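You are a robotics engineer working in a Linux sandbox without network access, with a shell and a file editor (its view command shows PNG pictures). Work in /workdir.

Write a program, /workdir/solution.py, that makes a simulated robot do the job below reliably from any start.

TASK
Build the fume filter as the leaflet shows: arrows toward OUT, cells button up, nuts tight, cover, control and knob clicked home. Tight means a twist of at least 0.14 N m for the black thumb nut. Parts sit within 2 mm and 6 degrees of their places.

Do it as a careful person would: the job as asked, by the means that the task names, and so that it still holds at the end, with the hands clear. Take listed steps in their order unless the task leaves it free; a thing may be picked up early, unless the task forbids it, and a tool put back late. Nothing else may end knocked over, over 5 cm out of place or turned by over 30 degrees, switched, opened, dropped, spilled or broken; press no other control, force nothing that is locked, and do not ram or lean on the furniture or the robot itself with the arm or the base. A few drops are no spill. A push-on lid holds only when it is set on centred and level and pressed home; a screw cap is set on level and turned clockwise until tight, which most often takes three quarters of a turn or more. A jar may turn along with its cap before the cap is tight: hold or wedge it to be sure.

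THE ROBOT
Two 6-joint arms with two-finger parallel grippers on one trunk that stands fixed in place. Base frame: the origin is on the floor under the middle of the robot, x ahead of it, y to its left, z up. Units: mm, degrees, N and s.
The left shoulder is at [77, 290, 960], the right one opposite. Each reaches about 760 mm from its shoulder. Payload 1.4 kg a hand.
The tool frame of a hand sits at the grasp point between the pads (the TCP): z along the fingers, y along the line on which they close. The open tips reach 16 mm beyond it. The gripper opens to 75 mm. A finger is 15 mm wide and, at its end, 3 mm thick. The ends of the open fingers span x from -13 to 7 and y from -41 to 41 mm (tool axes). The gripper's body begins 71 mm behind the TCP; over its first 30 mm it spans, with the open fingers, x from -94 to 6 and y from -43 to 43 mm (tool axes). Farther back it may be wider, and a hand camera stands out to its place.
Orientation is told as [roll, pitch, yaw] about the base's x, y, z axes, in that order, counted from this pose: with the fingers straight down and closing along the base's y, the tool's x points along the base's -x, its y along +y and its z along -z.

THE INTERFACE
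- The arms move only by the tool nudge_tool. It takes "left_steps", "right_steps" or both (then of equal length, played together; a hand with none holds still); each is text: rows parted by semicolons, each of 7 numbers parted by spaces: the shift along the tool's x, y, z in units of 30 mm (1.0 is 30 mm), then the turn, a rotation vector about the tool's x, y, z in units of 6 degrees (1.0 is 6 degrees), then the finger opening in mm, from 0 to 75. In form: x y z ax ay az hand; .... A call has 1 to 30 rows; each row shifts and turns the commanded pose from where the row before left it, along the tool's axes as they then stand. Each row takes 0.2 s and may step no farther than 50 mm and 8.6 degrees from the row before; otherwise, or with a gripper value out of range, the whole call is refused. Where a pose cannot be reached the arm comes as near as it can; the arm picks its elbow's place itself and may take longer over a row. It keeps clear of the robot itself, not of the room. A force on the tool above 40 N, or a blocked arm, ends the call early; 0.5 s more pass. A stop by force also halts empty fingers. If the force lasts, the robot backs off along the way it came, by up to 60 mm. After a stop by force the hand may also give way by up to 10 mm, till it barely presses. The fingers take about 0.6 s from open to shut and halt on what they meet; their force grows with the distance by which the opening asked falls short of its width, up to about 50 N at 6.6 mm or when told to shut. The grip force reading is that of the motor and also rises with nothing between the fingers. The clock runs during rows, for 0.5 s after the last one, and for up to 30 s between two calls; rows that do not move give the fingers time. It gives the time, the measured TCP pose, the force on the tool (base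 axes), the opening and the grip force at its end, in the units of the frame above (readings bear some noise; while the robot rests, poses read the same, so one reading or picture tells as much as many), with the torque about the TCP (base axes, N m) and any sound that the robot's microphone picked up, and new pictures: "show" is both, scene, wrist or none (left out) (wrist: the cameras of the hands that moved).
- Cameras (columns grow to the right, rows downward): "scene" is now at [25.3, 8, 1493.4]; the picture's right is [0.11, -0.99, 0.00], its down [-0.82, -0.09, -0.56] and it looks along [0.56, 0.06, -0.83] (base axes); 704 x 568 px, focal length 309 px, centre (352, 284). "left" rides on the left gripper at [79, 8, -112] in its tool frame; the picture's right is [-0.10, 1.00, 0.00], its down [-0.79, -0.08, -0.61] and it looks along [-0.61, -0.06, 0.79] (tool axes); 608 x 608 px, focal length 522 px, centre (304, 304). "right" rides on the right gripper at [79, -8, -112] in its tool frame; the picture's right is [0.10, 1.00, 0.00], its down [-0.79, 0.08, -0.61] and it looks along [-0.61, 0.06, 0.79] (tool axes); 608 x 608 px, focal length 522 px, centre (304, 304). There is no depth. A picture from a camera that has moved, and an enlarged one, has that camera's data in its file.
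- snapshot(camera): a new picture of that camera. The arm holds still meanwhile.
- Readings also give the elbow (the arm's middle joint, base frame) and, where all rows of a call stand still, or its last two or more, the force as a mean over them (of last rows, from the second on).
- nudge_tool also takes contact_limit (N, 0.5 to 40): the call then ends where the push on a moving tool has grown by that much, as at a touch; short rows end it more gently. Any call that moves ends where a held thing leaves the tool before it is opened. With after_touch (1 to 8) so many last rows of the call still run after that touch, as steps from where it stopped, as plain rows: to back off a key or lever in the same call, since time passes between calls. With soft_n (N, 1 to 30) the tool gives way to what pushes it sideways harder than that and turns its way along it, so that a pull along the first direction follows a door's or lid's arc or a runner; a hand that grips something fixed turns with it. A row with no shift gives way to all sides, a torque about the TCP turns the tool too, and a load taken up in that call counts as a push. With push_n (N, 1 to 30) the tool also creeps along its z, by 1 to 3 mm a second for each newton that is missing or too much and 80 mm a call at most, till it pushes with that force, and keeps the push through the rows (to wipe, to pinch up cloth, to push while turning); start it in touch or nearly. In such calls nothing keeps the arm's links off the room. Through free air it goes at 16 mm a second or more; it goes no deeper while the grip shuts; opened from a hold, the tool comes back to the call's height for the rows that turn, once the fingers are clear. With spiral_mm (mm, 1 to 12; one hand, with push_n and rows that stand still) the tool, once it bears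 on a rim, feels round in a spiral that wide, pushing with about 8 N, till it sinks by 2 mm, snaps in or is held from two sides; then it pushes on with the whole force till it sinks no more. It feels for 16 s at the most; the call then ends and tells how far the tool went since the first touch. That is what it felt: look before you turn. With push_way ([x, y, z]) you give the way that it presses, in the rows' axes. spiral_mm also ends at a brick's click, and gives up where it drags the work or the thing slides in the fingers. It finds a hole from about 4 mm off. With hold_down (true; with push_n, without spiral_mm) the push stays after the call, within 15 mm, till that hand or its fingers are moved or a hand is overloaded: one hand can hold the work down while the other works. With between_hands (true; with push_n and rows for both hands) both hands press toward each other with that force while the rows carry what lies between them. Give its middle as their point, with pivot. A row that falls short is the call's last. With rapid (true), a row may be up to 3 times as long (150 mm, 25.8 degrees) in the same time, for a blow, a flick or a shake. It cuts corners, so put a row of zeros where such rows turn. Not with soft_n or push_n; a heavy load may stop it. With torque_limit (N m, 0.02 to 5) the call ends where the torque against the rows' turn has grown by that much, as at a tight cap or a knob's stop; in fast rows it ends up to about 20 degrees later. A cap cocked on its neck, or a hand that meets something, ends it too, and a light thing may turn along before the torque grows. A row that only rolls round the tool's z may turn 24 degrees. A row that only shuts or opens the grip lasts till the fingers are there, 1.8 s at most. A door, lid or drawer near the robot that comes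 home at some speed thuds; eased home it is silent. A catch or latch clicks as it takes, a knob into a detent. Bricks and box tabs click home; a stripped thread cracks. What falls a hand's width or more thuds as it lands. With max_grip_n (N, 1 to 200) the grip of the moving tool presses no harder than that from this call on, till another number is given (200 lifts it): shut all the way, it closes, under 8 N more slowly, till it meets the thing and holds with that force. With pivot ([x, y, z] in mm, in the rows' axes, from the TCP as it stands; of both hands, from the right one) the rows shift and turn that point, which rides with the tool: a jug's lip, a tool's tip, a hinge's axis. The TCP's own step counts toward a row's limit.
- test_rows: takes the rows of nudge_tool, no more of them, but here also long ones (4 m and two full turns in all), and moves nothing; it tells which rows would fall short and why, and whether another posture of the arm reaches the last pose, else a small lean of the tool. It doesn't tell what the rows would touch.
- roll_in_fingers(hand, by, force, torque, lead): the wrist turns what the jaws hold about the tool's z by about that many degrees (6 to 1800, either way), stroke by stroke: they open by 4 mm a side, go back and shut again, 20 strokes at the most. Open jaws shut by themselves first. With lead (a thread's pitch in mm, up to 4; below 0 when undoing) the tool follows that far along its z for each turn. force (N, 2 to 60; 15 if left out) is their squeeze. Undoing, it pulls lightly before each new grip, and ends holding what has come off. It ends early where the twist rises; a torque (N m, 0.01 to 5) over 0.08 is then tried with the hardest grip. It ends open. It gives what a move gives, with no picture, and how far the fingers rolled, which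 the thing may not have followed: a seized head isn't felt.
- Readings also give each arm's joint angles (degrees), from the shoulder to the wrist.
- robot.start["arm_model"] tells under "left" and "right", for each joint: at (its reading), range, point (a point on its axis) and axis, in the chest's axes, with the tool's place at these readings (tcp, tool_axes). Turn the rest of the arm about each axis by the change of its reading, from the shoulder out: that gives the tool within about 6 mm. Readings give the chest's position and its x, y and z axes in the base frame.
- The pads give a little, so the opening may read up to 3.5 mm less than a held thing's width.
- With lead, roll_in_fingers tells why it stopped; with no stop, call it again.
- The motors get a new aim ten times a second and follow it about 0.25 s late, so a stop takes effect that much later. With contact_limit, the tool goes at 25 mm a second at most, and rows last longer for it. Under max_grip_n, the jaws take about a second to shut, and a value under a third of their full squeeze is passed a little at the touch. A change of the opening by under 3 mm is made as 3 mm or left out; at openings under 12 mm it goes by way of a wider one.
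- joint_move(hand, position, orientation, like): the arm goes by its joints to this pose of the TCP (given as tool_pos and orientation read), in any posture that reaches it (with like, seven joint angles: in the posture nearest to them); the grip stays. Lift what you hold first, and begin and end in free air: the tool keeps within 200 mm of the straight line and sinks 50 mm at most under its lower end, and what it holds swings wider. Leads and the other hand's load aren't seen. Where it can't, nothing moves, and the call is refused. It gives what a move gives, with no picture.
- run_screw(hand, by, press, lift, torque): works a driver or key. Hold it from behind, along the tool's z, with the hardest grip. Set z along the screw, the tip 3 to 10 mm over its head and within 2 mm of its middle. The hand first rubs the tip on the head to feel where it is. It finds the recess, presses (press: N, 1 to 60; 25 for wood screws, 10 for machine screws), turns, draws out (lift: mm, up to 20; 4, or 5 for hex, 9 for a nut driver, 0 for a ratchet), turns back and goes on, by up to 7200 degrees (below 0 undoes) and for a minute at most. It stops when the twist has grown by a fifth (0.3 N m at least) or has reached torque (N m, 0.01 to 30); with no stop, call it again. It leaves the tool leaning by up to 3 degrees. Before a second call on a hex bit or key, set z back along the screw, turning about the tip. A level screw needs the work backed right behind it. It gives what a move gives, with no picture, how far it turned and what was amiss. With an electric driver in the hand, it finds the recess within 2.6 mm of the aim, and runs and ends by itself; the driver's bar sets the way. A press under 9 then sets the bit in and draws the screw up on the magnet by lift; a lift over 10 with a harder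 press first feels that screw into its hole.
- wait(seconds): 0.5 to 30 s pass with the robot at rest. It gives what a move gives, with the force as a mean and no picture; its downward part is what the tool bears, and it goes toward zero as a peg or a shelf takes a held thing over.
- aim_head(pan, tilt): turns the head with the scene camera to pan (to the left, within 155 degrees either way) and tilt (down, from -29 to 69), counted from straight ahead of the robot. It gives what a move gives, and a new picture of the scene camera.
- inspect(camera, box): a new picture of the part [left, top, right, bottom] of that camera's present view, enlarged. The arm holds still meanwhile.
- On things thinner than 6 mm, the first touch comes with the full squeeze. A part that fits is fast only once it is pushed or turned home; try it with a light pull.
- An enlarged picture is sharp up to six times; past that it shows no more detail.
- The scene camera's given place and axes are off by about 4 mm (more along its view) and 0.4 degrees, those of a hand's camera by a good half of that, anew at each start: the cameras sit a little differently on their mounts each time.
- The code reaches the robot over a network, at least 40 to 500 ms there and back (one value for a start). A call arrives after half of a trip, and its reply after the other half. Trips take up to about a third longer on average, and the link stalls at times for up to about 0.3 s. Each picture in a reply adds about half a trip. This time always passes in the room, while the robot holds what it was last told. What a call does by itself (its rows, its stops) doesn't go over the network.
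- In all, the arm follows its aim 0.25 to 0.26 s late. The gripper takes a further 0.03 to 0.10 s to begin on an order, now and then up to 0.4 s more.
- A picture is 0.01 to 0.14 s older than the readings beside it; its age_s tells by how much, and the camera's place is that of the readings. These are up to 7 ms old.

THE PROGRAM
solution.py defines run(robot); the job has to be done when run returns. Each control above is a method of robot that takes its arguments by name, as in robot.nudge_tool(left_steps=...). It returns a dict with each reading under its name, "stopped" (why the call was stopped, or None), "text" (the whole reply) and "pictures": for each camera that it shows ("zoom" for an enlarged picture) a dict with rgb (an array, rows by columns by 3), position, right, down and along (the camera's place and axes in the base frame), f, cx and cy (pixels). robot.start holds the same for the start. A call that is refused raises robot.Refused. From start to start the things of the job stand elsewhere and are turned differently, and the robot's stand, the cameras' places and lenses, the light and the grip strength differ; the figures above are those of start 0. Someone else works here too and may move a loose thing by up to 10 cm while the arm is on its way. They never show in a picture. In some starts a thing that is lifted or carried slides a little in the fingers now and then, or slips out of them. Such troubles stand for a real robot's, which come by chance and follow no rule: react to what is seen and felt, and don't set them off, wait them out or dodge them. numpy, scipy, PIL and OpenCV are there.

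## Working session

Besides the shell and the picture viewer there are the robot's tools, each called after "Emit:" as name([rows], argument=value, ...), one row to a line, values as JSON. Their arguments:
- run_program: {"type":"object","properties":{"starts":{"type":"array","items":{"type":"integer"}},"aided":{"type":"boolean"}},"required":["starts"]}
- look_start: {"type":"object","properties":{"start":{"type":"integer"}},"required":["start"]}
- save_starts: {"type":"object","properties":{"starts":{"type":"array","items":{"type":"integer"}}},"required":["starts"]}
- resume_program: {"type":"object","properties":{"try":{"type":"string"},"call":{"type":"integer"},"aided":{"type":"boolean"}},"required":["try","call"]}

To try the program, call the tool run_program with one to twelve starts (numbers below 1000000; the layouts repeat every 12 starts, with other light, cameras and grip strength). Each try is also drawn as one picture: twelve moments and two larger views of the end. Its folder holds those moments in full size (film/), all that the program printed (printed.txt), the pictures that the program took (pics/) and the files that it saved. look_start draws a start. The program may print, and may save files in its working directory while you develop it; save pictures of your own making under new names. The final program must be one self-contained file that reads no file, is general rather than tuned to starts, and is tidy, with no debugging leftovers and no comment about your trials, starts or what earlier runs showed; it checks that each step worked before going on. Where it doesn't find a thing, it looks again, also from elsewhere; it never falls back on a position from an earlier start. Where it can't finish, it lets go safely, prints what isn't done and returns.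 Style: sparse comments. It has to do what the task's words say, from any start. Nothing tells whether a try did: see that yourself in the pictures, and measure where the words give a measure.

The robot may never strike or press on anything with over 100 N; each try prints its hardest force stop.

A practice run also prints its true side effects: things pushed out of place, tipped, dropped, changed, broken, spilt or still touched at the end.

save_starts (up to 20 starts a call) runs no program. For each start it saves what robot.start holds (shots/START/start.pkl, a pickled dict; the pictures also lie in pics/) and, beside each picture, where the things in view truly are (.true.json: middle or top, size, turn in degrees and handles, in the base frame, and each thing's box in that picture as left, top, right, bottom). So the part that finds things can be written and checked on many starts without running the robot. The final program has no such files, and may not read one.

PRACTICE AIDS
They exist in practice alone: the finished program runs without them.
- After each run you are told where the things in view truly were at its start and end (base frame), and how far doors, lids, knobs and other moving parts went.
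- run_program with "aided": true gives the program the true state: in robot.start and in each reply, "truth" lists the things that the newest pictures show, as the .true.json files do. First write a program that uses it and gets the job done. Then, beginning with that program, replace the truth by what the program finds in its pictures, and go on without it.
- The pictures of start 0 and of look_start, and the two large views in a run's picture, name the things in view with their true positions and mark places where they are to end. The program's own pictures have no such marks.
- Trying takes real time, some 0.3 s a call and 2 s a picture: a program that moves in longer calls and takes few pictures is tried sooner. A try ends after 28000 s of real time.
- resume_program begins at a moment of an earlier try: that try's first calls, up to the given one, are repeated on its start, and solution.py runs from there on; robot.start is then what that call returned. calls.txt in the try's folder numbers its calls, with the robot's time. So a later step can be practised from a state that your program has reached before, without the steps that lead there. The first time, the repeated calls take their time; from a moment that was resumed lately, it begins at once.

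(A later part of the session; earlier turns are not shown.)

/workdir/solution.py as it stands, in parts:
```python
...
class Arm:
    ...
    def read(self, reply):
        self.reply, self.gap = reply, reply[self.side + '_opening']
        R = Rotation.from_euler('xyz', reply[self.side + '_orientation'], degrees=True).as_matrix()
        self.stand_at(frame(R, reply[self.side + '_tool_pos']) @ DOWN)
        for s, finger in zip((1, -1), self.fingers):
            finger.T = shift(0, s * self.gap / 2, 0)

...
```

```bash
cd /workdir && wc -l src/*.py && cat dev/build.py && cat dev/x1.py
```

```text
  206 src/a_geo.py
  136 src/b_parts.py
  153 src/c_see.py
  144 src/d_find.py
  392 src/e_arm.py
  321 src/f_bench.py
  230 src/g_plan.py
  434 src/h_job.py
 2016 total
import sys,glob
src=''.join(open(f).read().rstrip('\n')+'\n\n\n' for f in sorted(glob.glob('/workdir/src/*.py')))
if len(sys.argv)>1: src=src.replace('def run(robot)','def real_run(robot)')+open('/workdir/dev/dbg.py').read()+open(sys.argv[1]).read()
else: src=''.join(l for l in src.splitlines(True) if not l.rstrip().endswith('#D')).rstrip('\n')+'\n'
open('/workdir/solution.py','w').write(src)
def go(robot):
    real_run(robot)
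```

```bash
cd /workdir
rm -rf /tmp/src_043; cp -r src /tmp/src_043; python dev/build.py dev/x1.py && python -c "import ast;ast.parse(open('solution.py').read())" && cat src/h_job.py
```

```text
# ---------------------------------------------------------------- handling

def astray(A, B, point, slack):
    """How far a point that rides with the hand at A is to the side of its place at B, in shares of the slack
    along and across the fingers' pads."""
    d, across = apply(A, point) - apply(B, point), B[:3, 1]
    return np.hypot(d @ np.cross(UP, across) / slack[0], d @ across / slack[1])


class Handler(Planner):
    def __init__(self, robot):
        super().__init__(robot)
        self.doubts, self.mishaps = [], (Changed, robot.Refused, ValueError)

    def hover(self, arm, T):
        """Goes to the nearest free place behind T, from where the camera looks at it."""
        arm.travel(T @ shift(0, 0, max(self.floor - arm.lowest(T), 0) / T[2, 2]), self.floor)

    def settle(self, arm, goal, point, slack, tries=5):
        """Comes down on goal from free air, again and again till the point lands within the slack."""
        for k in range(tries):
            drop = max(self.floor - arm.lowest(goal), 24)
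            if k or norm(arm.hand.T[:2, 3] - goal[:2, 3]) > 15:
                arm.travel(goal, self.floor, 4)
            arm.come_down(goal, drop)
            dbg.say('  settle', apply(arm.hand.T, point) - apply(goal, point), astray(arm.hand.T, goal, point, slack), arm.q - arm.joints(goal), arm.q.round(0))  #D
            if astray(arm.hand.T, goal, point, slack) < 1 + 0.15 * k:
                return True
        return False

    def land(self, arm, target, goal, point, slack, close=False):
        """Comes down on goal(), which the looks keep putting right, till a look finds the point within the slack."""
        for k in range(5):
            self.settle(arm, goal(), point(), slack)
            self.look(arm, target, apply(arm.hand.T, point()) if close else None)
            miss = offset(goal(), arm.hand.T)
            dbg.say(' landed', miss, astray(arm.hand.T, goal(), point(), slack))  #D
            if astray(arm.hand.T, goal(), point(), slack) < 1.2 + 0.2 * k and norm(miss[3:]) < 2 + 0.5 * k:
                return
            arm.travel(goal(), self.floor, 4)
        raise Changed('the hand does not come to its place')

    def take(self, part, plan):
        arm, grasp = plan.arm, plan.grasp
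        self.turn_to(arm, plan.opening)

        def goal(lift=0):
            return raised(part.world @ grasp.T, lift)

        self.balked.append(goal())
        for _ in range(3):
            before = arm.joints(goal())
            self.hover(arm, goal())
            self.look(arm, part)
            if abs(arm.joints(goal()) - before).max() < 1.5:
                break
        clear = apply(part.world, part.shape.corners)[:, 2].max() + 5 - arm.lowest(goal())
        self.land(arm, part, lambda: goal(clear), lambda: (0, 0, TIP), (2 if part.kind.is_round else 3.5, 1.8))
        if not arm.sink_to(goal()[2, 3], 2):
            raise Changed(f'the fingers do not get down beside the {part.kind.name}')
        dbg.say(' take', part.kind.name, offset(goal(), arm.hand.T))  #D
        arm.grip(0, part.kind.squeeze)
        dbg.say(' gap', arm.gap, grasp.width, arm.reply[arm.side + '_gripper_force'])  #D
        if not grasp.width - 4.5 < arm.gap < grasp.width + 2.5:
            arm.grip(plan.opening)
            raise Changed(f'the {part.kind.name} was not gripped')
        self.balked.pop()
        part.attach(arm.hand)
        arm.load, arm.held, arm.origin, part.seat, part.vouched = part, arm.gap, arm.hand.T, None, False
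        part.T[1, 3] = inv(grasp.T)[1, 3]

    def let_go(self, arm, opening, parent=None):
        part, arm.load = arm.load, None
        part.attach(parent)
        arm.grip(opening)
        if arm.gap < arm.opening - 1:  # fingers that are wedged between the neighbours would lift them
            arm.grip(max(arm.gap - 3, arm.held + 1.5))
        return part

    def put_down(self, arm, T, opening):
        part = arm.load
        self.hover(arm, T @ inv(part.T))
        self.settle(arm, raised(T @ inv(part.T), 10), (0, 0, TIP), (6, 6))
        free = arm.push()
        for _ in range(5):
            if not arm.sink_to(arm.hand.T[2, 3] - 6, 3, 4) or arm.push() > free + 4:
                break
        arm.bear(arm.q, part.world[:3, 3], 0)
        self.let_go(arm, opening)
        part.T = settled(part.kind, part.T, self.level)
        self.hover(arm, arm.hand.T)

    def unload(self, arm):
        """Sets whatever the hand holds on the nearest free place."""
        part, grasp = arm.load, Grasp(inv(arm.load.T), arm.held + 1, 0)
        options = [(rank + cost, T) for rank, T in self.places(part) if (cost := strain(arm, T @ grasp.T)) is not None]
        for _, T in sorted(options, key=lambda o: o[0]):
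            if put := self.take_cost(arm, part, T, grasp):
                return self.put_down(arm, T, put[1])
        self.put_down(arm, arm.origin @ part.T, grasp.width + 9)

    def relocate(self, part, plan):
        self.take(part, plan)
        self.hover(plan.arm, plan.T @ inv(part.T))
        self.look(plan.arm, part)
        self.put_down(plan.arm, plan.T, plan.release)
        self.look(plan.arm, part)

    def unblock(self, part, avoid=(), depth=0):
        """Moves one of the parts that keep the hands from this one."""
        found, room = self.obstacles(part)
        if not found or depth > 2:
            raise Failed(f'the {part.kind.name} cannot be reached')
        self.move_aside(found, list(avoid) + room, depth + 1)

    def move_aside(self, parts, avoid, depth=0):
        plans = [(plan, p) for p in parts if (plan := self.detour(p, self.places(p, avoid)))]
        if not plans:
            return self.unblock(parts[0], avoid, depth)
        plan, part = min(plans, key=lambda o: o[0].cost)
        dbg.say('aside', part.kind.name, part.T[:3, 3], plan.T[:3, 3], plan.arm.side)  #D
        self.relocate(part, plan)

    def make_way(self, part):
        """For a part with no way to its seat: frees it, clears the base's surroundings, or brings it near."""
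        if not (plan := self.detour(part, self.places(part))):
            return self.unblock(part)
        crowd = [p for p in self.loose() if p is not part and gap(p, self.base, 35) < 35]
        dbg.say('make way', part.kind.name, [p.kind.name for p in crowd])  #D
        if crowd and upness(part.kind, part.world) > 0.7:
            return self.move_aside(crowd, [Node(self.base.T, shape=APRON)])
        self.relocate(part, plan)

    # the base

    def site(self):
        """A place for the base at the table's edge, where both hands reach it and an upright one reaches the posts."""
        for x in range(330, 430, 5):
            T = shift(x, -62, self.level) @ turn(2, -135)
            if self.room_at(apply(T, rect(150, 126, 0, r=6))).min() >= 5:
                break
        return T

    def track(self, site, n):
        x = offset(self.base.world, site)
        return [moved(self.base.world, x * np.repeat([t, t * t], 3)) for t in np.linspace(0, 1, n)]

    def bring_base(self):
        """Drags the base to its site, as long as its posts are free to be gripped."""
        site, posts = self.site(), [(0, CHANNEL + y, 0) for y in (POST, -POST)]
        for _ in range(0 if any(p.kind is HOOD and p.parent for p in self.parts) else 2):
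            if norm(apply(self.base.T, posts) - apply(site, posts), axis=1).max() > 18:
                self.drag(site)

    def drag(self, site):
        way = [Node(T, shape=PLINTH) for T in self.track(site, 11)]
        while blockers := [p for p in self.loose() if min(gap(p, n) for n in way[2:]) < 10 or gap(p, way[-1]) < 20]:
            self.move_aside(blockers, way)
        best = None
        for _, arm, grasp in self.takes(self.base, self.base.T):
            costs = [strain(arm, n.T @ grasp.T) for n in way[::2]]
            if None not in costs and (take := self.take_cost(arm, self.base, self.base.T, grasp)):
                cost = grasp.cost + take[0] + max(costs)
                if best is None or cost < best.cost:
                    best = SimpleNamespace(cost=cost, arm=arm, grasp=grasp, opening=take[1])
        if best is None:
            return
        arm = best.arm
        dbg.say('drag', arm.side, best.cost, site[:3, 3])  #D
        self.take(self.base, best)
        try:
            arm.glide([arm.joints(T @ inv(self.base.T)) for T in self.track(site, 16)])
            short = np.clip(site[:2, 3] - self.base.world[:2, 3], -10, 10)  # by the give of the joints
            dbg.say('  short', short)  #D
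            arm.glide([arm.joints(shift(*short * k, 0) @ site @ inv(self.base.T)) for k in (0.3, 0.6, 1)])
        finally:
            self.let_go(arm, best.opening)
            self.base.T = resting(BASE, turn(2, bearing(self.base.T[:3, 0])), *self.base.T[:2, 3], self.level)
        self.hover(arm, arm.hand.T)
        self.look(arm, self.base)

    # seating

    def fetch(self):
        """Takes the next part with a grip that can seat it, setting it down once on the way if need be."""
        for _ in range(8):
            if self.stale or self.missed:
                self.survey()
            step = self.steps[0]
            if self.buried(step):
                raise Failed(f'the {step.kind.name} has come out from under the later parts')
            if not any(p.kind is step.kind and p.seat is None for p in self.parts) and not self.look_around(step.kind):
                raise Changed(f'no {step.kind.name} is to be seen')
            parts = [p for p in self.parts if p.kind is step.kind and p.parent and p.seat is None]
            parts = parts or self.loose(step.kind)
            upright = [p for p in parts if upness(p.kind, p.world) > 0.7]
            plans = [(plan.cost, plan, p) for p in upright if (plan := self.direct(p, p.world, step))]
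            if not plans or min(o[0] for o in plans) > 7:
                plans += [(plan.cost + 1, plan, p) for p in upright if (plan := self.staging(p, step))]
            plans = plans or [(plan.cost, plan, p) for p in parts if p not in upright and (plan := self.righting(p))]
            if not plans:
                self.make_way(parts[0])
                continue
            _, plan, part = min(plans, key=lambda o: o[0])
            dbg.say('fetch' if hasattr(plan, 'seat') else 'stage', part.kind.name, part.T[:3, 3], plan.arm.side, plan.cost, plan.grasp.width, angle((part.world @ plan.grasp.T)[:3, 2], -UP))  #D
            if hasattr(plan, 'seat'):
                self.take(part, plan)
                return step, part, plan
            self.relocate(part, plan)
        raise Failed(f'the {step.kind.name} cannot be brought to its place')

    def insert(self, arm, part, step, plan):
        """One try at bringing the held part down into its seat. Tells whether it is there."""
        def goal(lift=0):
            return raised(self.base.world @ plan.seat, lift) @ inv(part.T)

        def foot():
            return apply(part.T, (0, 0, part.shape.low[2] * plan.seat[2, 2]))

        def height():
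            return arm.hand.T[2, 3] - goal(plan.lift)[2, 3]

        def rep(t): dbg.say('   ' + t, offset(self.base.world @ plan.seat, part.world), backward(arm.sign, arm.aim) - arm.q, arm.reply.get(arm.side + '_mean force'))  #D
        self.hover(arm, goal())
        self.look(arm, part)
        slack = (1.4, 0.7) if part.kind in PANELS else (0.9, 0.9)
        self.land(arm, part, lambda: goal(step.entry + 4), foot, slack, close=True)
        if part.kind is NUT and any(step.covers(p.step) and not p.vouched for p in self.missed):
            raise Changed('the ring is not seen on its post')
        dbg.mark(self, 'lined')  #D
        stalled = np.inf
        while not arm.sink_to(goal(plan.lift)[2, 3], 1) and step.grip + 1.5 < height() < stalled - 2:
            stalled = height()
            rep('stall')  #D
            arm.seek(3)
            rep('seek')  #D
        rep('down')  #D
        if plan.lift and height() < 3.5:
            if height() < -2:
                arm.rise(-height())
            return True
        if height() + plan.lift > max(step.caught, step.grip + 3.5):
            return False
        arm.press(lambda: part.world[:3, 3], 20 if step.clicks else 5, step.clicks)
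        if part.kind is NUT or step.clicks and arm.clicked:
            return True
        view = self.look(arm, part, part.world[:3, 3])
        rep('seen')  #D
        if norm(offset(self.base.world @ plan.seat, part.world)[:2]) > 4:
            raise Changed(f'the {part.kind.name} has slid down beside its guide')
        return self.height(view, part, plan.seat, self.parts + arm.body()) < step.caught

    def press_home(self, arm, part, step, R, force):
        """Presses on the part's top with the fingertips, beside a shaft or stud if it has one."""
        def top():
            middle, half = part.kind.handle
            return apply(part.world, middle) + half[2] * UP

        def goal(lift):
            return raised(frame(R, top()) @ shift(0, 0, -TIP), lift)

        arm.grip({CONTROL: 13, RING: 9}.get(part.kind, 0), 15)
        self.land(arm, part, lambda: goal(14), lambda: (0, 0, TIP), (2, 1.6))
        arm.sink_to(goal(-step.caught - 4)[2, 3], 1)
        arm.press(lambda: apply(arm.hand.T, (0, 0, TIP)), force, step.clicks)

    def set_in(self):
        """Brings the next part into its guide and lets go of it."""
        self.bring_base()
        step, part, plan = self.fetch()
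        arm = plan.arm
        arm.sounds = ''
        for _ in range(3):
            try:
                if self.insert(arm, part, step, plan):
                    break
            except self.mishaps:
                miss = offset(self.base.world @ plan.seat, part.world)
                if norm(miss[:2]) < 10 and (arm.slipped or arm.clicked) or norm(miss[:2]) < 4 and miss[2] < step.caught:
                    break
                raise
        else:
            raise Changed(f'the {part.kind.name} does not go in')
        self.let_go(arm, plan.grasp.width + 6, self.base)
        part.T = plan.seat
        return step, part, plan

    def secure(self, step, part, plan):
        """Looks at the part in its guide and presses it home if need be. Tells whether it is home."""
        arm, seat = plan.arm, plan.seat
        self.turn_to(arm, arm.opening)
        for presses in range(3):
            hand = self.base.world @ seat @ plan.grasp.T
            self.hover(arm, hand)
            view, others = self.look(arm, self.base), self.parts + arm.body()
            height = self.height(view, part, seat, others)
            dbg.seat(self, part, seat)  #D
            silent = step.clicks and not arm.clicked
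            if height < step.slack and not silent or height > step.caught + 2 or presses == 2:
                break
            self.press_home(arm, part, step, hand[:3, :3], 32 if step.clicks else (12, 25)[presses])
        if (silent or not step.clicks) and (height > step.slack or view.orient(part, others)):
            if view.support(part, others)[0] < 0.45:
                self.forget(part)
            self.stale = True
            dbg.say('NOT HOME', part.kind.name)  #D
            return False
        if silent:
            self.doubts.append(f'the {part.kind.name} is down, but no click was heard')
        part.step, part.seat, part.T = step, seat, seat
        return True

    def install(self):
        for _ in range(4):
            step, part, plan = self.attempt(self.set_in)
            if self.attempt(self.secure, step, part, plan):
                return part
        raise Failed(f'the {step.kind.name} does not stay in its place')

    def tighten(self, nut):
        """Runs the nut down in half turns, till it takes well over the twist asked for."""
        def centre():
            return apply(self.base.world, (*nut.seat[:2, 3], 70 + TIP))

        def effort(arm):
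            costs = [strain(arm, arm.upright(centre(), roll), lift) for roll, lift in ((95, 30), (0, 0), (-95, 0))]
            return np.inf if None in costs else sum(costs)

        if nut not in self.parts:
            return
        arm = min(self.arms, key=effort)
        if effort(arm) == np.inf:
            raise Failed('the nut is out of reach')
        self.turn_to(arm, 38)
        self.hover(arm, arm.upright(centre(), 95))
        self.look(arm, self.base)
        self.land(arm, self.base, lambda: raised(arm.upright(centre(), 95), 24), lambda: (0, 0, TIP), (2, 2))
        if not arm.sink_to(centre()[2], 2):
            raise Changed('the fingers do not get down beside the nut')
        for _ in range(22):
            arm.grip(0, 50)
            if abs(arm.gap - 21) > 2.5:
                raise Changed('the nut was not gripped')
            twist, angle_rolled = arm.wring(np.r_[centre()[:2], arm.hand.T[2, 3] - 3], -95, 0.24, bool(nut.twists))
            nut.seat = raised(nut.seat, max(NUT_HOME - nut.seat[2, 3], -angle_rolled / 360))
            nut.twists = nut.twists + [twist] if twist > 0.07 else []
            arm.grip(38)
            if twist > 0.2 or len(nut.twists) > 3:
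                break
            arm.unwind(centre(), 95)
            self.look(arm, self.base)
        if max(nut.twists, default=0) < 0.16:
            self.doubts.append('a thumb nut did not take the twist asked for')
        self.hover(arm, arm.hand.T)
        home = frame(nut.seat[:3, :3], (*nut.seat[:2, 3], NUT_HOME))
        if self.height(self.look(arm, self.base), nut, home, self.parts + arm.body()) > 2.5:
            self.doubts.append('a thumb nut is not seen down on its ring')
        nut.T, nut.seat, nut.tight = home, home, True
        dbg.seat(self, nut, nut.seat)  #D

    # the whole job

    def withdraw(self):
        """Empties the hands and takes them up."""
        for arm in self.arms:
            if arm.slipped:
                self.forget(arm.load)
                arm.load, arm.slipped = None, False
            if not arm.load and not arm.parked and arm.opening < arm.gap - 3:
                arm.relax()
                arm.grip(arm.gap + 8)
            if not arm.parked and arm.lowest(arm.hand.T) < self.floor - 4:
                arm.rise(self.floor - arm.lowest(arm.hand.T))
            if arm.load:
                self.unload(arm)

    def attempt(self, action, *arguments):
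        """Does the action, and starts it afresh after a look round whenever things are not as thought."""
        for k in range(10):
            try:
                if k:
                    self.withdraw()
                    self.survey()
                return action(*arguments)
            except self.mishaps as change:
                dbg.say('CHANGED', change if isinstance(change, Changed) else traceback.format_exc())  #D
                reason = change
        raise Failed(reason)

    def begin(self):
        for arm in self.arms:
            arm.wake()
        self.survey()

    def review(self):
        """A last look from the head: for parts left on the table, and at what shows of the filter."""
        self.missed = [p for p in self.parts if p.step]
        self.survey()
        shown = [p for p in self.parts if p.step and p.kind in (HOOD, COVER, KNOB, NUT)]
        self.doubts += [f'the {p.kind.name} is not seen in its place at the end' for p in self.unseen(shown)]

    def build(self):
        self.attempt(self.begin)
        while self.steps:
            part = self.install()
            if part.kind is NUT:
                self.attempt(self.tighten, part)
            if not self.steps:
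                self.attempt(self.review)

    def give_up(self):
        """Sets down what is held and clears the hands, as far as that can still be done."""
        for _ in range(3):
            try:
                self.withdraw()
                for arm in self.arms:
                    arm.park(self.floor)
                return
            except self.mishaps:
                continue


def run(robot):
    job = Handler(robot)
    try:
        job.build()
    except Failed as reason:
        print('Stopped:', reason)
        print('Not done:', ', '.join(step.kind.name for step in job.steps) or 'the last check')
        job.give_up()
    else:
        print('The filter is built.')
    for doubt in job.doubts:
        print('Unsure:', doubt)
```

Emit:
run_program(starts=[132,133,137,139,142,143], aided=true)

```text
start 132: the program ran to its end; ended at 16 s after 16 calls; force stops 0; side effects: none; picture: runs/044_start132/film.png
truly, at the start (base frame, mm): filter base middle [560.0, -7.0, 780.0], turned -68.0 degrees; filter grille middle [443.0, 383.0, 765.0], turned -81.0 degrees; dust filter middle [397.0, 202.0, 765.0], turned -67.0 degrees; pleated filter middle [569.0, 238.0, 765.0], turned -84.0 degrees; carbon cartridge middle [561.0, 144.0, 765.0], turned -89.0 degrees; filter grille middle [691.0, 122.0, 765.0], turned -123.0 degrees; filter hood middle [627.0, -223.0, 764.0], turned -95.0 degrees; damper ring middle [512.0, -137.0, 744.0], turned -92.0 degrees; battery cell middle [508.0, 199.0, 758.0], turned -125.0 degrees; damper ring middle [515.0, -175.0, 744.0], turned -91.0 degrees; battery cell middle [376.0, 69.0, 758.0], turned -62.0 degrees; black thumb nut middle [442.0, -256.0, 747.0], turned -81.0 degrees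; black thumb nut middle [557.0, -337.0, 747.0], turned -113.0 degrees; cell cover middle [431.0, -197.0, 752.0], turned -59.0 degrees; speed control middle [411.0, -72.0, 755.0], turned -115.0 degrees; speed knob middle [485.0, -211.0, 747.0], turned -81.0 degrees
truly, at the end (base frame, mm): filter base middle [560.0, -7.0, 780.0], turned -68.0 degrees; filter grille middle [443.0, 383.0, 765.0], turned -81.0 degrees; dust filter middle [397.0, 202.0, 765.0], turned -67.0 degrees; pleated filter middle [569.0, 238.0, 765.0], turned -84.0 degrees; carbon cartridge middle [483.0, 264.0, 765.0], turned -98.0 degrees; carbon cartridge middle [561.0, 144.0, 765.0], turned -89.0 degrees; filter fan middle [566.0, 301.0, 765.0], turned -94.0 degrees; filter grille middle [691.0, 122.0, 765.0], turned -123.0 degrees; filter hood middle [627.0, -223.0, 764.0], turned -95.0 degrees; damper ring middle [512.0, -137.0, 744.0], turned -92.0 degrees; battery cell middle [508.0, 199.0, 758.0], turned -125.0 degrees; damper ring middle [515.0, -175.0, 744.0], turned -91.0 degrees; battery cell middle [376.0, 69.0, 758.0], turned -62.0 degrees; black thumb nut middle [442.0, -256.0, 747.0], turned -81.0 degrees; black thumb nut middle [557.0, -337.0, 747.0], turned -113.0 degrees; cell cover middle [431.0, -197.0, 752.0], turned -59.0 degrees
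ase), 'wb'))
             ~~~~~~~~~~~^^^^^^^^^^^^^^^^^^^^^^^^^^^^^^^^^^^^^^^^^^^^^^^^^^^^^^^^^^^^^^^^^^^^^^^^^^^^^^^^^^^^^^^^^^^^^^^^^^^^^^^^^^^^^^^^^^^^^^^^^^^^^^^^^^^^^^^^^^^^^^^^^^^^^^^^^^^^^^^
_pickle.PicklingError: Can't pickle <class '<run_path>.Changed'>: import of module '<run_path>' failed

start 133: the program ran to its end; ended at 16 s after 16 calls; force stops 0; side effects: none; picture: runs/044_start133/film.png
truly, at the start (base frame, mm): filter base middle [580.0, 36.0, 780.0], turned -77.0 degrees; filter grille middle [383.0, 222.0, 765.0], turned -60.0 degrees; dust filter middle [473.0, 168.0, 765.0], turned -123.0 degrees; pleated filter middle [589.0, 388.0, 765.0], turned -116.0 degrees; carbon cartridge middle [495.0, 252.0, 765.0], turned -62.0 degrees; carbon cartridge middle [585.0, 185.0, 765.0], turned -65.0 degrees; filter fan middle [539.0, 310.0, 765.0], turned -121.0 degrees; filter grille middle [728.0, 240.0, 765.0], turned -65.0 degrees; filter hood middle [634.0, -168.0, 764.0], turned -77.0 degrees; damper ring middle [520.0, -166.0, 744.0], turned -65.0 degrees; battery cell middle [380.0, 75.0, 758.0], turned -77.0 degrees; damper ring middle [528.0, -254.0, 744.0], turned -116.0 degrees; battery cell middle [466.0, 44.0, 758.0], turned -63.0 degrees; black thumb nut middle [636.0, -320.0, 747.0], turned -67.0 degrees; black thumb nut middle [585.0, -307.0, 747.0], turned -87.0 degrees; cell cover middle [405.0, -289.0, 752.0], turned -98.0 degrees
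truly, at the end (base frame, mm): filter base middle [580.0, 36.0, 780.0], turned -77.0 degrees; filter grille middle [383.0, 222.0, 765.0], turned -60.0 degrees; dust filter middle [473.0, 168.0, 765.0], turned -123.0 degrees; pleated filter middle [589.0, 388.0, 765.0], turned -116.0 degrees; carbon cartridge middle [495.0, 252.0, 765.0], turned -62.0 degrees; carbon cartridge middle [585.0, 185.0, 765.0], turned -65.0 degrees; filter fan middle [539.0, 310.0, 765.0], turned -121.0 degrees; filter grille middle [728.0, 240.0, 765.0], turned -65.0 degrees; filter hood middle [634.0, -168.0, 764.0], turned -77.0 degrees; damper ring middle [520.0, -166.0, 744.0], turned -65.0 degrees; battery cell middle [380.0, 75.0, 758.0], turned -77.0 degrees; damper ring middle [528.0, -254.0, 744.0], turned -116.0 degrees; battery cell middle [466.0, 44.0, 758.0], turned -63.0 degrees; black thumb nut middle [636.0, -320.0, 747.0], turned -67.0 degrees; black thumb nut middle [585.0, -307.0, 747.0], turned -87.0 degrees; cell cover middle [405.0, -289.0, 752.0], turned -98.0 degrees
ase), 'wb'))
             ~~~~~~~~~~~^^^^^^^^^^^^^^^^^^^^^^^^^^^^^^^^^^^^^^^^^^^^^^^^^^^^^^^^^^^^^^^^^^^^^^^^^^^^^^^^^^^^^^^^^^^^^^^^^^^^^^^^^^^^^^^^^^^^^^^^^^^^^^^^^^^^^^^^^^^^^^^^^^^^^^^^^^^^^^^
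_pickle.PicklingError: Can't pickle <class '<run_path>.Changed'>: import of module '<run_path>' failed

start 137: the program ran to its end; ended at 16 s after 16 calls; force stops 0; side effects: none; picture: runs/044_start137/film.png
truly, at the start (base frame, mm): filter base middle [555.0, 21.0, 780.0], turned -59.0 degrees; filter grille middle [588.0, 335.0, 765.0], turned -75.0 degrees; dust filter middle [414.0, 207.0, 765.0], turned -108.0 degrees; pleated filter middle [658.0, 330.0, 765.0], turned -87.0 degrees; carbon cartridge middle [455.0, 289.0, 765.0], turned -56.0 degrees; carbon cartridge middle [560.0, 242.0, 765.0], turned -96.0 degrees; filter fan middle [666.0, 181.0, 765.0], turned -74.0 degrees; filter grille middle [735.0, 252.0, 765.0], turned -65.0 degrees; filter hood middle [692.0, -213.0, 764.0], turned -94.0 degrees; battery cell middle [557.0, 156.0, 758.0], turned -57.0 degrees; damper ring middle [575.0, -174.0, 744.0], turned -72.0 degrees; battery cell middle [473.0, 159.0, 758.0], turned -120.0 degrees; black thumb nut middle [576.0, -280.0, 747.0], turned -65.0 degrees; black thumb nut middle [398.0, -313.0, 747.0], turned -65.0 degrees; cell cover middle [469.0, -318.0, 752.0], turned -77.0 degrees; speed control middle [385.0, -71.0, 755.0], turned -99.0 degrees
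truly, at the end (base frame, mm): filter base middle [555.0, 21.0, 780.0], turned -59.0 degrees; filter grille middle [588.0, 335.0, 765.0], turned -75.0 degrees; dust filter middle [414.0, 207.0, 765.0], turned -108.0 degrees; pleated filter middle [658.0, 330.0, 765.0], turned -87.0 degrees; carbon cartridge middle [455.0, 289.0, 765.0], turned -56.0 degrees; carbon cartridge middle [560.0, 242.0, 765.0], turned -96.0 degrees; filter fan middle [666.0, 181.0, 765.0], turned -74.0 degrees; filter grille middle [735.0, 252.0, 765.0], turned -65.0 degrees; filter hood middle [692.0, -213.0, 764.0], turned -94.0 degrees; damper ring middle [501.0, -140.0, 744.0], turned -108.0 degrees; battery cell middle [557.0, 156.0, 758.0], turned -57.0 degrees; damper ring middle [575.0, -174.0, 744.0], turned -72.0 degrees; battery cell middle [473.0, 159.0, 758.0], turned -120.0 degrees; black thumb nut middle [576.0, -280.0, 747.0], turned -65.0 degrees; black thumb nut middle [398.0, -313.0, 747.0], turned -65.0 degrees; cell cover middle [469.0, -318.0, 752.0], turned -77.0 degrees
ase), 'wb'))
             ~~~~~~~~~~~^^^^^^^^^^^^^^^^^^^^^^^^^^^^^^^^^^^^^^^^^^^^^^^^^^^^^^^^^^^^^^^^^^^^^^^^^^^^^^^^^^^^^^^^^^^^^^^^^^^^^^^^^^^^^^^^^^^^^^^^^^^^^^^^^^^^^^^^^^^^^^^^^^^^^^^^^^^^^^^
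_pickle.PicklingError: Can't pickle <class '<run_path>.Changed'>: import of module '<run_path>' failed

start 139: the program ran to its end; ended at 16 s after 16 calls; force stops 0; side effects: none; picture: runs/044_start139/film.png
truly, at the start (base frame, mm): filter base middle [619.0, 21.0, 780.0], turned -99.0 degrees; filter grille middle [438.0, 332.0, 765.0], turned -86.0 degrees; dust filter middle [480.0, 275.0, 765.0], turned -106.0 degrees; pleated filter middle [553.0, 247.0, 765.0], turned -95.0 degrees; carbon cartridge middle [383.0, 289.0, 765.0], turned -55.0 degrees; carbon cartridge middle [616.0, 205.0, 765.0], turned -104.0 degrees; filter fan middle [652.0, 288.0, 765.0], turned -80.0 degrees; filter grille middle [610.0, 157.0, 765.0], turned -65.0 degrees; filter hood middle [668.0, -189.0, 764.0], turned -97.0 degrees; damper ring middle [501.0, -102.0, 744.0], turned -99.0 degrees; battery cell middle [493.0, 40.0, 758.0], turned -66.0 degrees; damper ring middle [416.0, -154.0, 744.0], turned -119.0 degrees; battery cell middle [517.0, 200.0, 758.0], turned -75.0 degrees; black thumb nut middle [624.0, -322.0, 747.0], turned -116.0 degrees; black thumb nut middle [434.0, -310.0, 747.0], turned -122.0 degrees; cell cover middle [469.0, -253.0, 752.0], turned -89.0 degrees
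truly, at the end (base frame, mm): filter base middle [619.0, 21.0, 780.0], turned -99.0 degrees; filter grille middle [438.0, 332.0, 765.0], turned -86.0 degrees; dust filter middle [480.0, 275.0, 765.0], turned -106.0 degrees; pleated filter middle [553.0, 247.0, 765.0], turned -95.0 degrees; carbon cartridge middle [383.0, 289.0, 765.0], turned -55.0 degrees; carbon cartridge middle [616.0, 205.0, 765.0], turned -104.0 degrees; filter fan middle [652.0, 288.0, 765.0], turned -80.0 degrees; filter grille middle [610.0, 157.0, 765.0], turned -65.0 degrees; filter hood middle [668.0, -189.0, 764.0], turned -97.0 degrees; damper ring middle [501.0, -102.0, 744.0], turned -99.0 degrees; battery cell middle [493.0, 40.0, 758.0], turned -66.0 degrees; damper ring middle [416.0, -154.0, 744.0], turned -119.0 degrees; battery cell middle [517.0, 200.0, 758.0], turned -75.0 degrees; black thumb nut middle [624.0, -322.0, 747.0], turned -116.0 degrees; black thumb nut middle [434.0, -310.0, 747.0], turned -122.0 degrees; cell cover middle [469.0, -253.0, 752.0], turned -89.0 degrees
ase), 'wb'))
             ~~~~~~~~~~~^^^^^^^^^^^^^^^^^^^^^^^^^^^^^^^^^^^^^^^^^^^^^^^^^^^^^^^^^^^^^^^^^^^^^^^^^^^^^^^^^^^^^^^^^^^^^^^^^^^^^^^^^^^^^^^^^^^^^^^^^^^^^^^^^^^^^^^^^^^^^^^^^^^^^^^^^^^^^^^
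_pickle.PicklingError: Can't pickle <class '<run_path>.Changed'>: import of module '<run_path>' failed

start 142: the program ran to its end; ended at 20 s after 16 calls; force stops 0; side effects: none; picture: runs/044_start142/film.png
truly, at the start (base frame, mm): filter base middle [618.0, -9.0, 780.0], turned -94.0 degrees; filter grille middle [447.0, 368.0, 765.0], turned -66.0 degrees; dust filter middle [421.0, 208.0, 765.0], turned -59.0 degrees; pleated filter middle [582.0, 391.0, 765.0], turned -104.0 degrees; carbon cartridge middle [457.0, 292.0, 765.0], turned -95.0 degrees; carbon cartridge middle [595.0, 242.0, 765.0], turned -107.0 degrees; filter fan middle [575.0, 289.0, 765.0], turned -103.0 degrees; filter grille middle [679.0, 137.0, 765.0], turned -92.0 degrees; filter hood middle [642.0, -186.0, 764.0], turned -102.0 degrees; damper ring middle [446.0, -69.0, 744.0], turned -114.0 degrees; battery cell middle [397.0, 54.0, 758.0], turned -71.0 degrees; damper ring middle [470.0, -137.0, 744.0], turned -112.0 degrees; battery cell middle [427.0, 154.0, 758.0], turned -117.0 degrees; black thumb nut middle [422.0, -352.0, 747.0], turned -95.0 degrees; cell cover middle [406.0, -246.0, 752.0], turned -118.0 degrees; speed control middle [401.0, -130.0, 755.0], turned -85.0 degrees
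truly, at the end (base frame, mm): filter base middle [618.0, -9.0, 780.0], turned -94.0 degrees; filter grille middle [447.0, 368.0, 765.0], turned -66.0 degrees; dust filter middle [421.0, 208.0, 765.0], turned -59.0 degrees; pleated filter middle [582.0, 391.0, 765.0], turned -104.0 degrees; carbon cartridge middle [457.0, 292.0, 765.0], turned -95.0 degrees; carbon cartridge middle [595.0, 242.0, 765.0], turned -107.0 degrees; filter fan middle [575.0, 289.0, 765.0], turned -103.0 degrees; filter grille middle [679.0, 137.0, 765.0], turned -92.0 degrees; filter hood middle [642.0, -186.0, 764.0], turned -102.0 degrees; damper ring middle [446.0, -69.0, 744.0], turned -114.0 degrees; battery cell middle [397.0, 54.0, 758.0], turned -71.0 degrees; damper ring middle [470.0, -137.0, 744.0], turned -112.0 degrees; battery cell middle [427.0, 154.0, 758.0], turned -117.0 degrees; black thumb nut middle [515.0, -287.0, 747.0], turned -86.0 degrees; black thumb nut middle [422.0, -352.0, 747.0], turned -95.0 degrees; cell cover middle [406.0, -246.0, 752.0], turned -118.0 degrees
ase), 'wb'))
             ~~~~~~~~~~~^^^^^^^^^^^^^^^^^^^^^^^^^^^^^^^^^^^^^^^^^^^^^^^^^^^^^^^^^^^^^^^^^^^^^^^^^^^^^^^^^^^^^^^^^^^^^^^^^^^^^^^^^^^^^^^^^^^^^^^^^^^^^^^^^^^^^^^^^^^^^^^^^^^^^^^^^^^^^^^
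_pickle.PicklingError: Can't pickle <class '<run_path>.Changed'>: import of module '<run_path>' failed

start 143: the program ran to its end; ended at 18 s after 16 calls; force stops 0; side effects: none; picture: runs/044_start143/film.png
truly, at the start (base frame, mm): filter base middle [549.0, 42.0, 780.0], turned -100.0 degrees; filter grille middle [384.0, 236.0, 765.0], turned -52.0 degrees; dust filter middle [458.0, 254.0, 765.0], turned -90.0 degrees; pleated filter middle [556.0, 356.0, 765.0], turned -94.0 degrees; carbon cartridge middle [516.0, 173.0, 765.0], turned -93.0 degrees; filter fan middle [646.0, 162.0, 765.0], turned -114.0 degrees; filter grille middle [691.0, 238.0, 765.0], turned -84.0 degrees; filter hood middle [647.0, -264.0, 764.0], turned -122.0 degrees; damper ring middle [617.0, -109.0, 744.0], turned -76.0 degrees; battery cell middle [435.0, 32.0, 758.0], turned -80.0 degrees; damper ring middle [503.0, -179.0, 744.0], turned -74.0 degrees; battery cell middle [448.0, 163.0, 758.0], turned -110.0 degrees; black thumb nut middle [493.0, -276.0, 747.0], turned -73.0 degrees; cell cover middle [418.0, -332.0, 752.0], turned -54.0 degrees; speed control middle [458.0, -195.0, 755.0], turned -86.0 degrees; speed knob middle [392.0, -111.0, 747.0], turned -122.0 degrees
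truly, at the end (base frame, mm): filter base middle [549.0, 42.0, 780.0], turned -100.0 degrees; filter grille middle [384.0, 236.0, 765.0], turned -52.0 degrees; dust filter middle [458.0, 254.0, 765.0], turned -90.0 degrees; pleated filter middle [556.0, 356.0, 765.0], turned -94.0 degrees; carbon cartridge middle [579.0, 277.0, 765.0], turned -102.0 degrees; carbon cartridge middle [516.0, 173.0, 765.0], turned -93.0 degrees; filter fan middle [646.0, 162.0, 765.0], turned -114.0 degrees; filter grille middle [691.0, 238.0, 765.0], turned -84.0 degrees; filter hood middle [647.0, -264.0, 764.0], turned -122.0 degrees; damper ring middle [617.0, -109.0, 744.0], turned -76.0 degrees; battery cell middle [435.0, 32.0, 758.0], turned -80.0 degrees; damper ring middle [503.0, -179.0, 744.0], turned -74.0 degrees; battery cell middle [448.0, 163.0, 758.0], turned -110.0 degrees; black thumb nut middle [535.0, -266.0, 747.0], turned -85.0 degrees; black thumb nut middle [493.0, -276.0, 747.0], turned -73.0 degrees; cell cover middle [418.0, -332.0, 752.0], turned -54.0 degrees
ase), 'wb'))
             ~~~~~~~~~~~^^^^^^^^^^^^^^^^^^^^^^^^^^^^^^^^^^^^^^^^^^^^^^^^^^^^^^^^^^^^^^^^^^^^^^^^^^^^^^^^^^^^^^^^^^^^^^^^^^^^^^^^^^^^^^^^^^^^^^^^^^^^^^^^^^^^^^^^^^^^^^^^^^^^^^^^^^^^^^^
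_pickle.PicklingError: Can't pickle <class '<run_path>.Changed'>: import of module '<run_path>' failed
```

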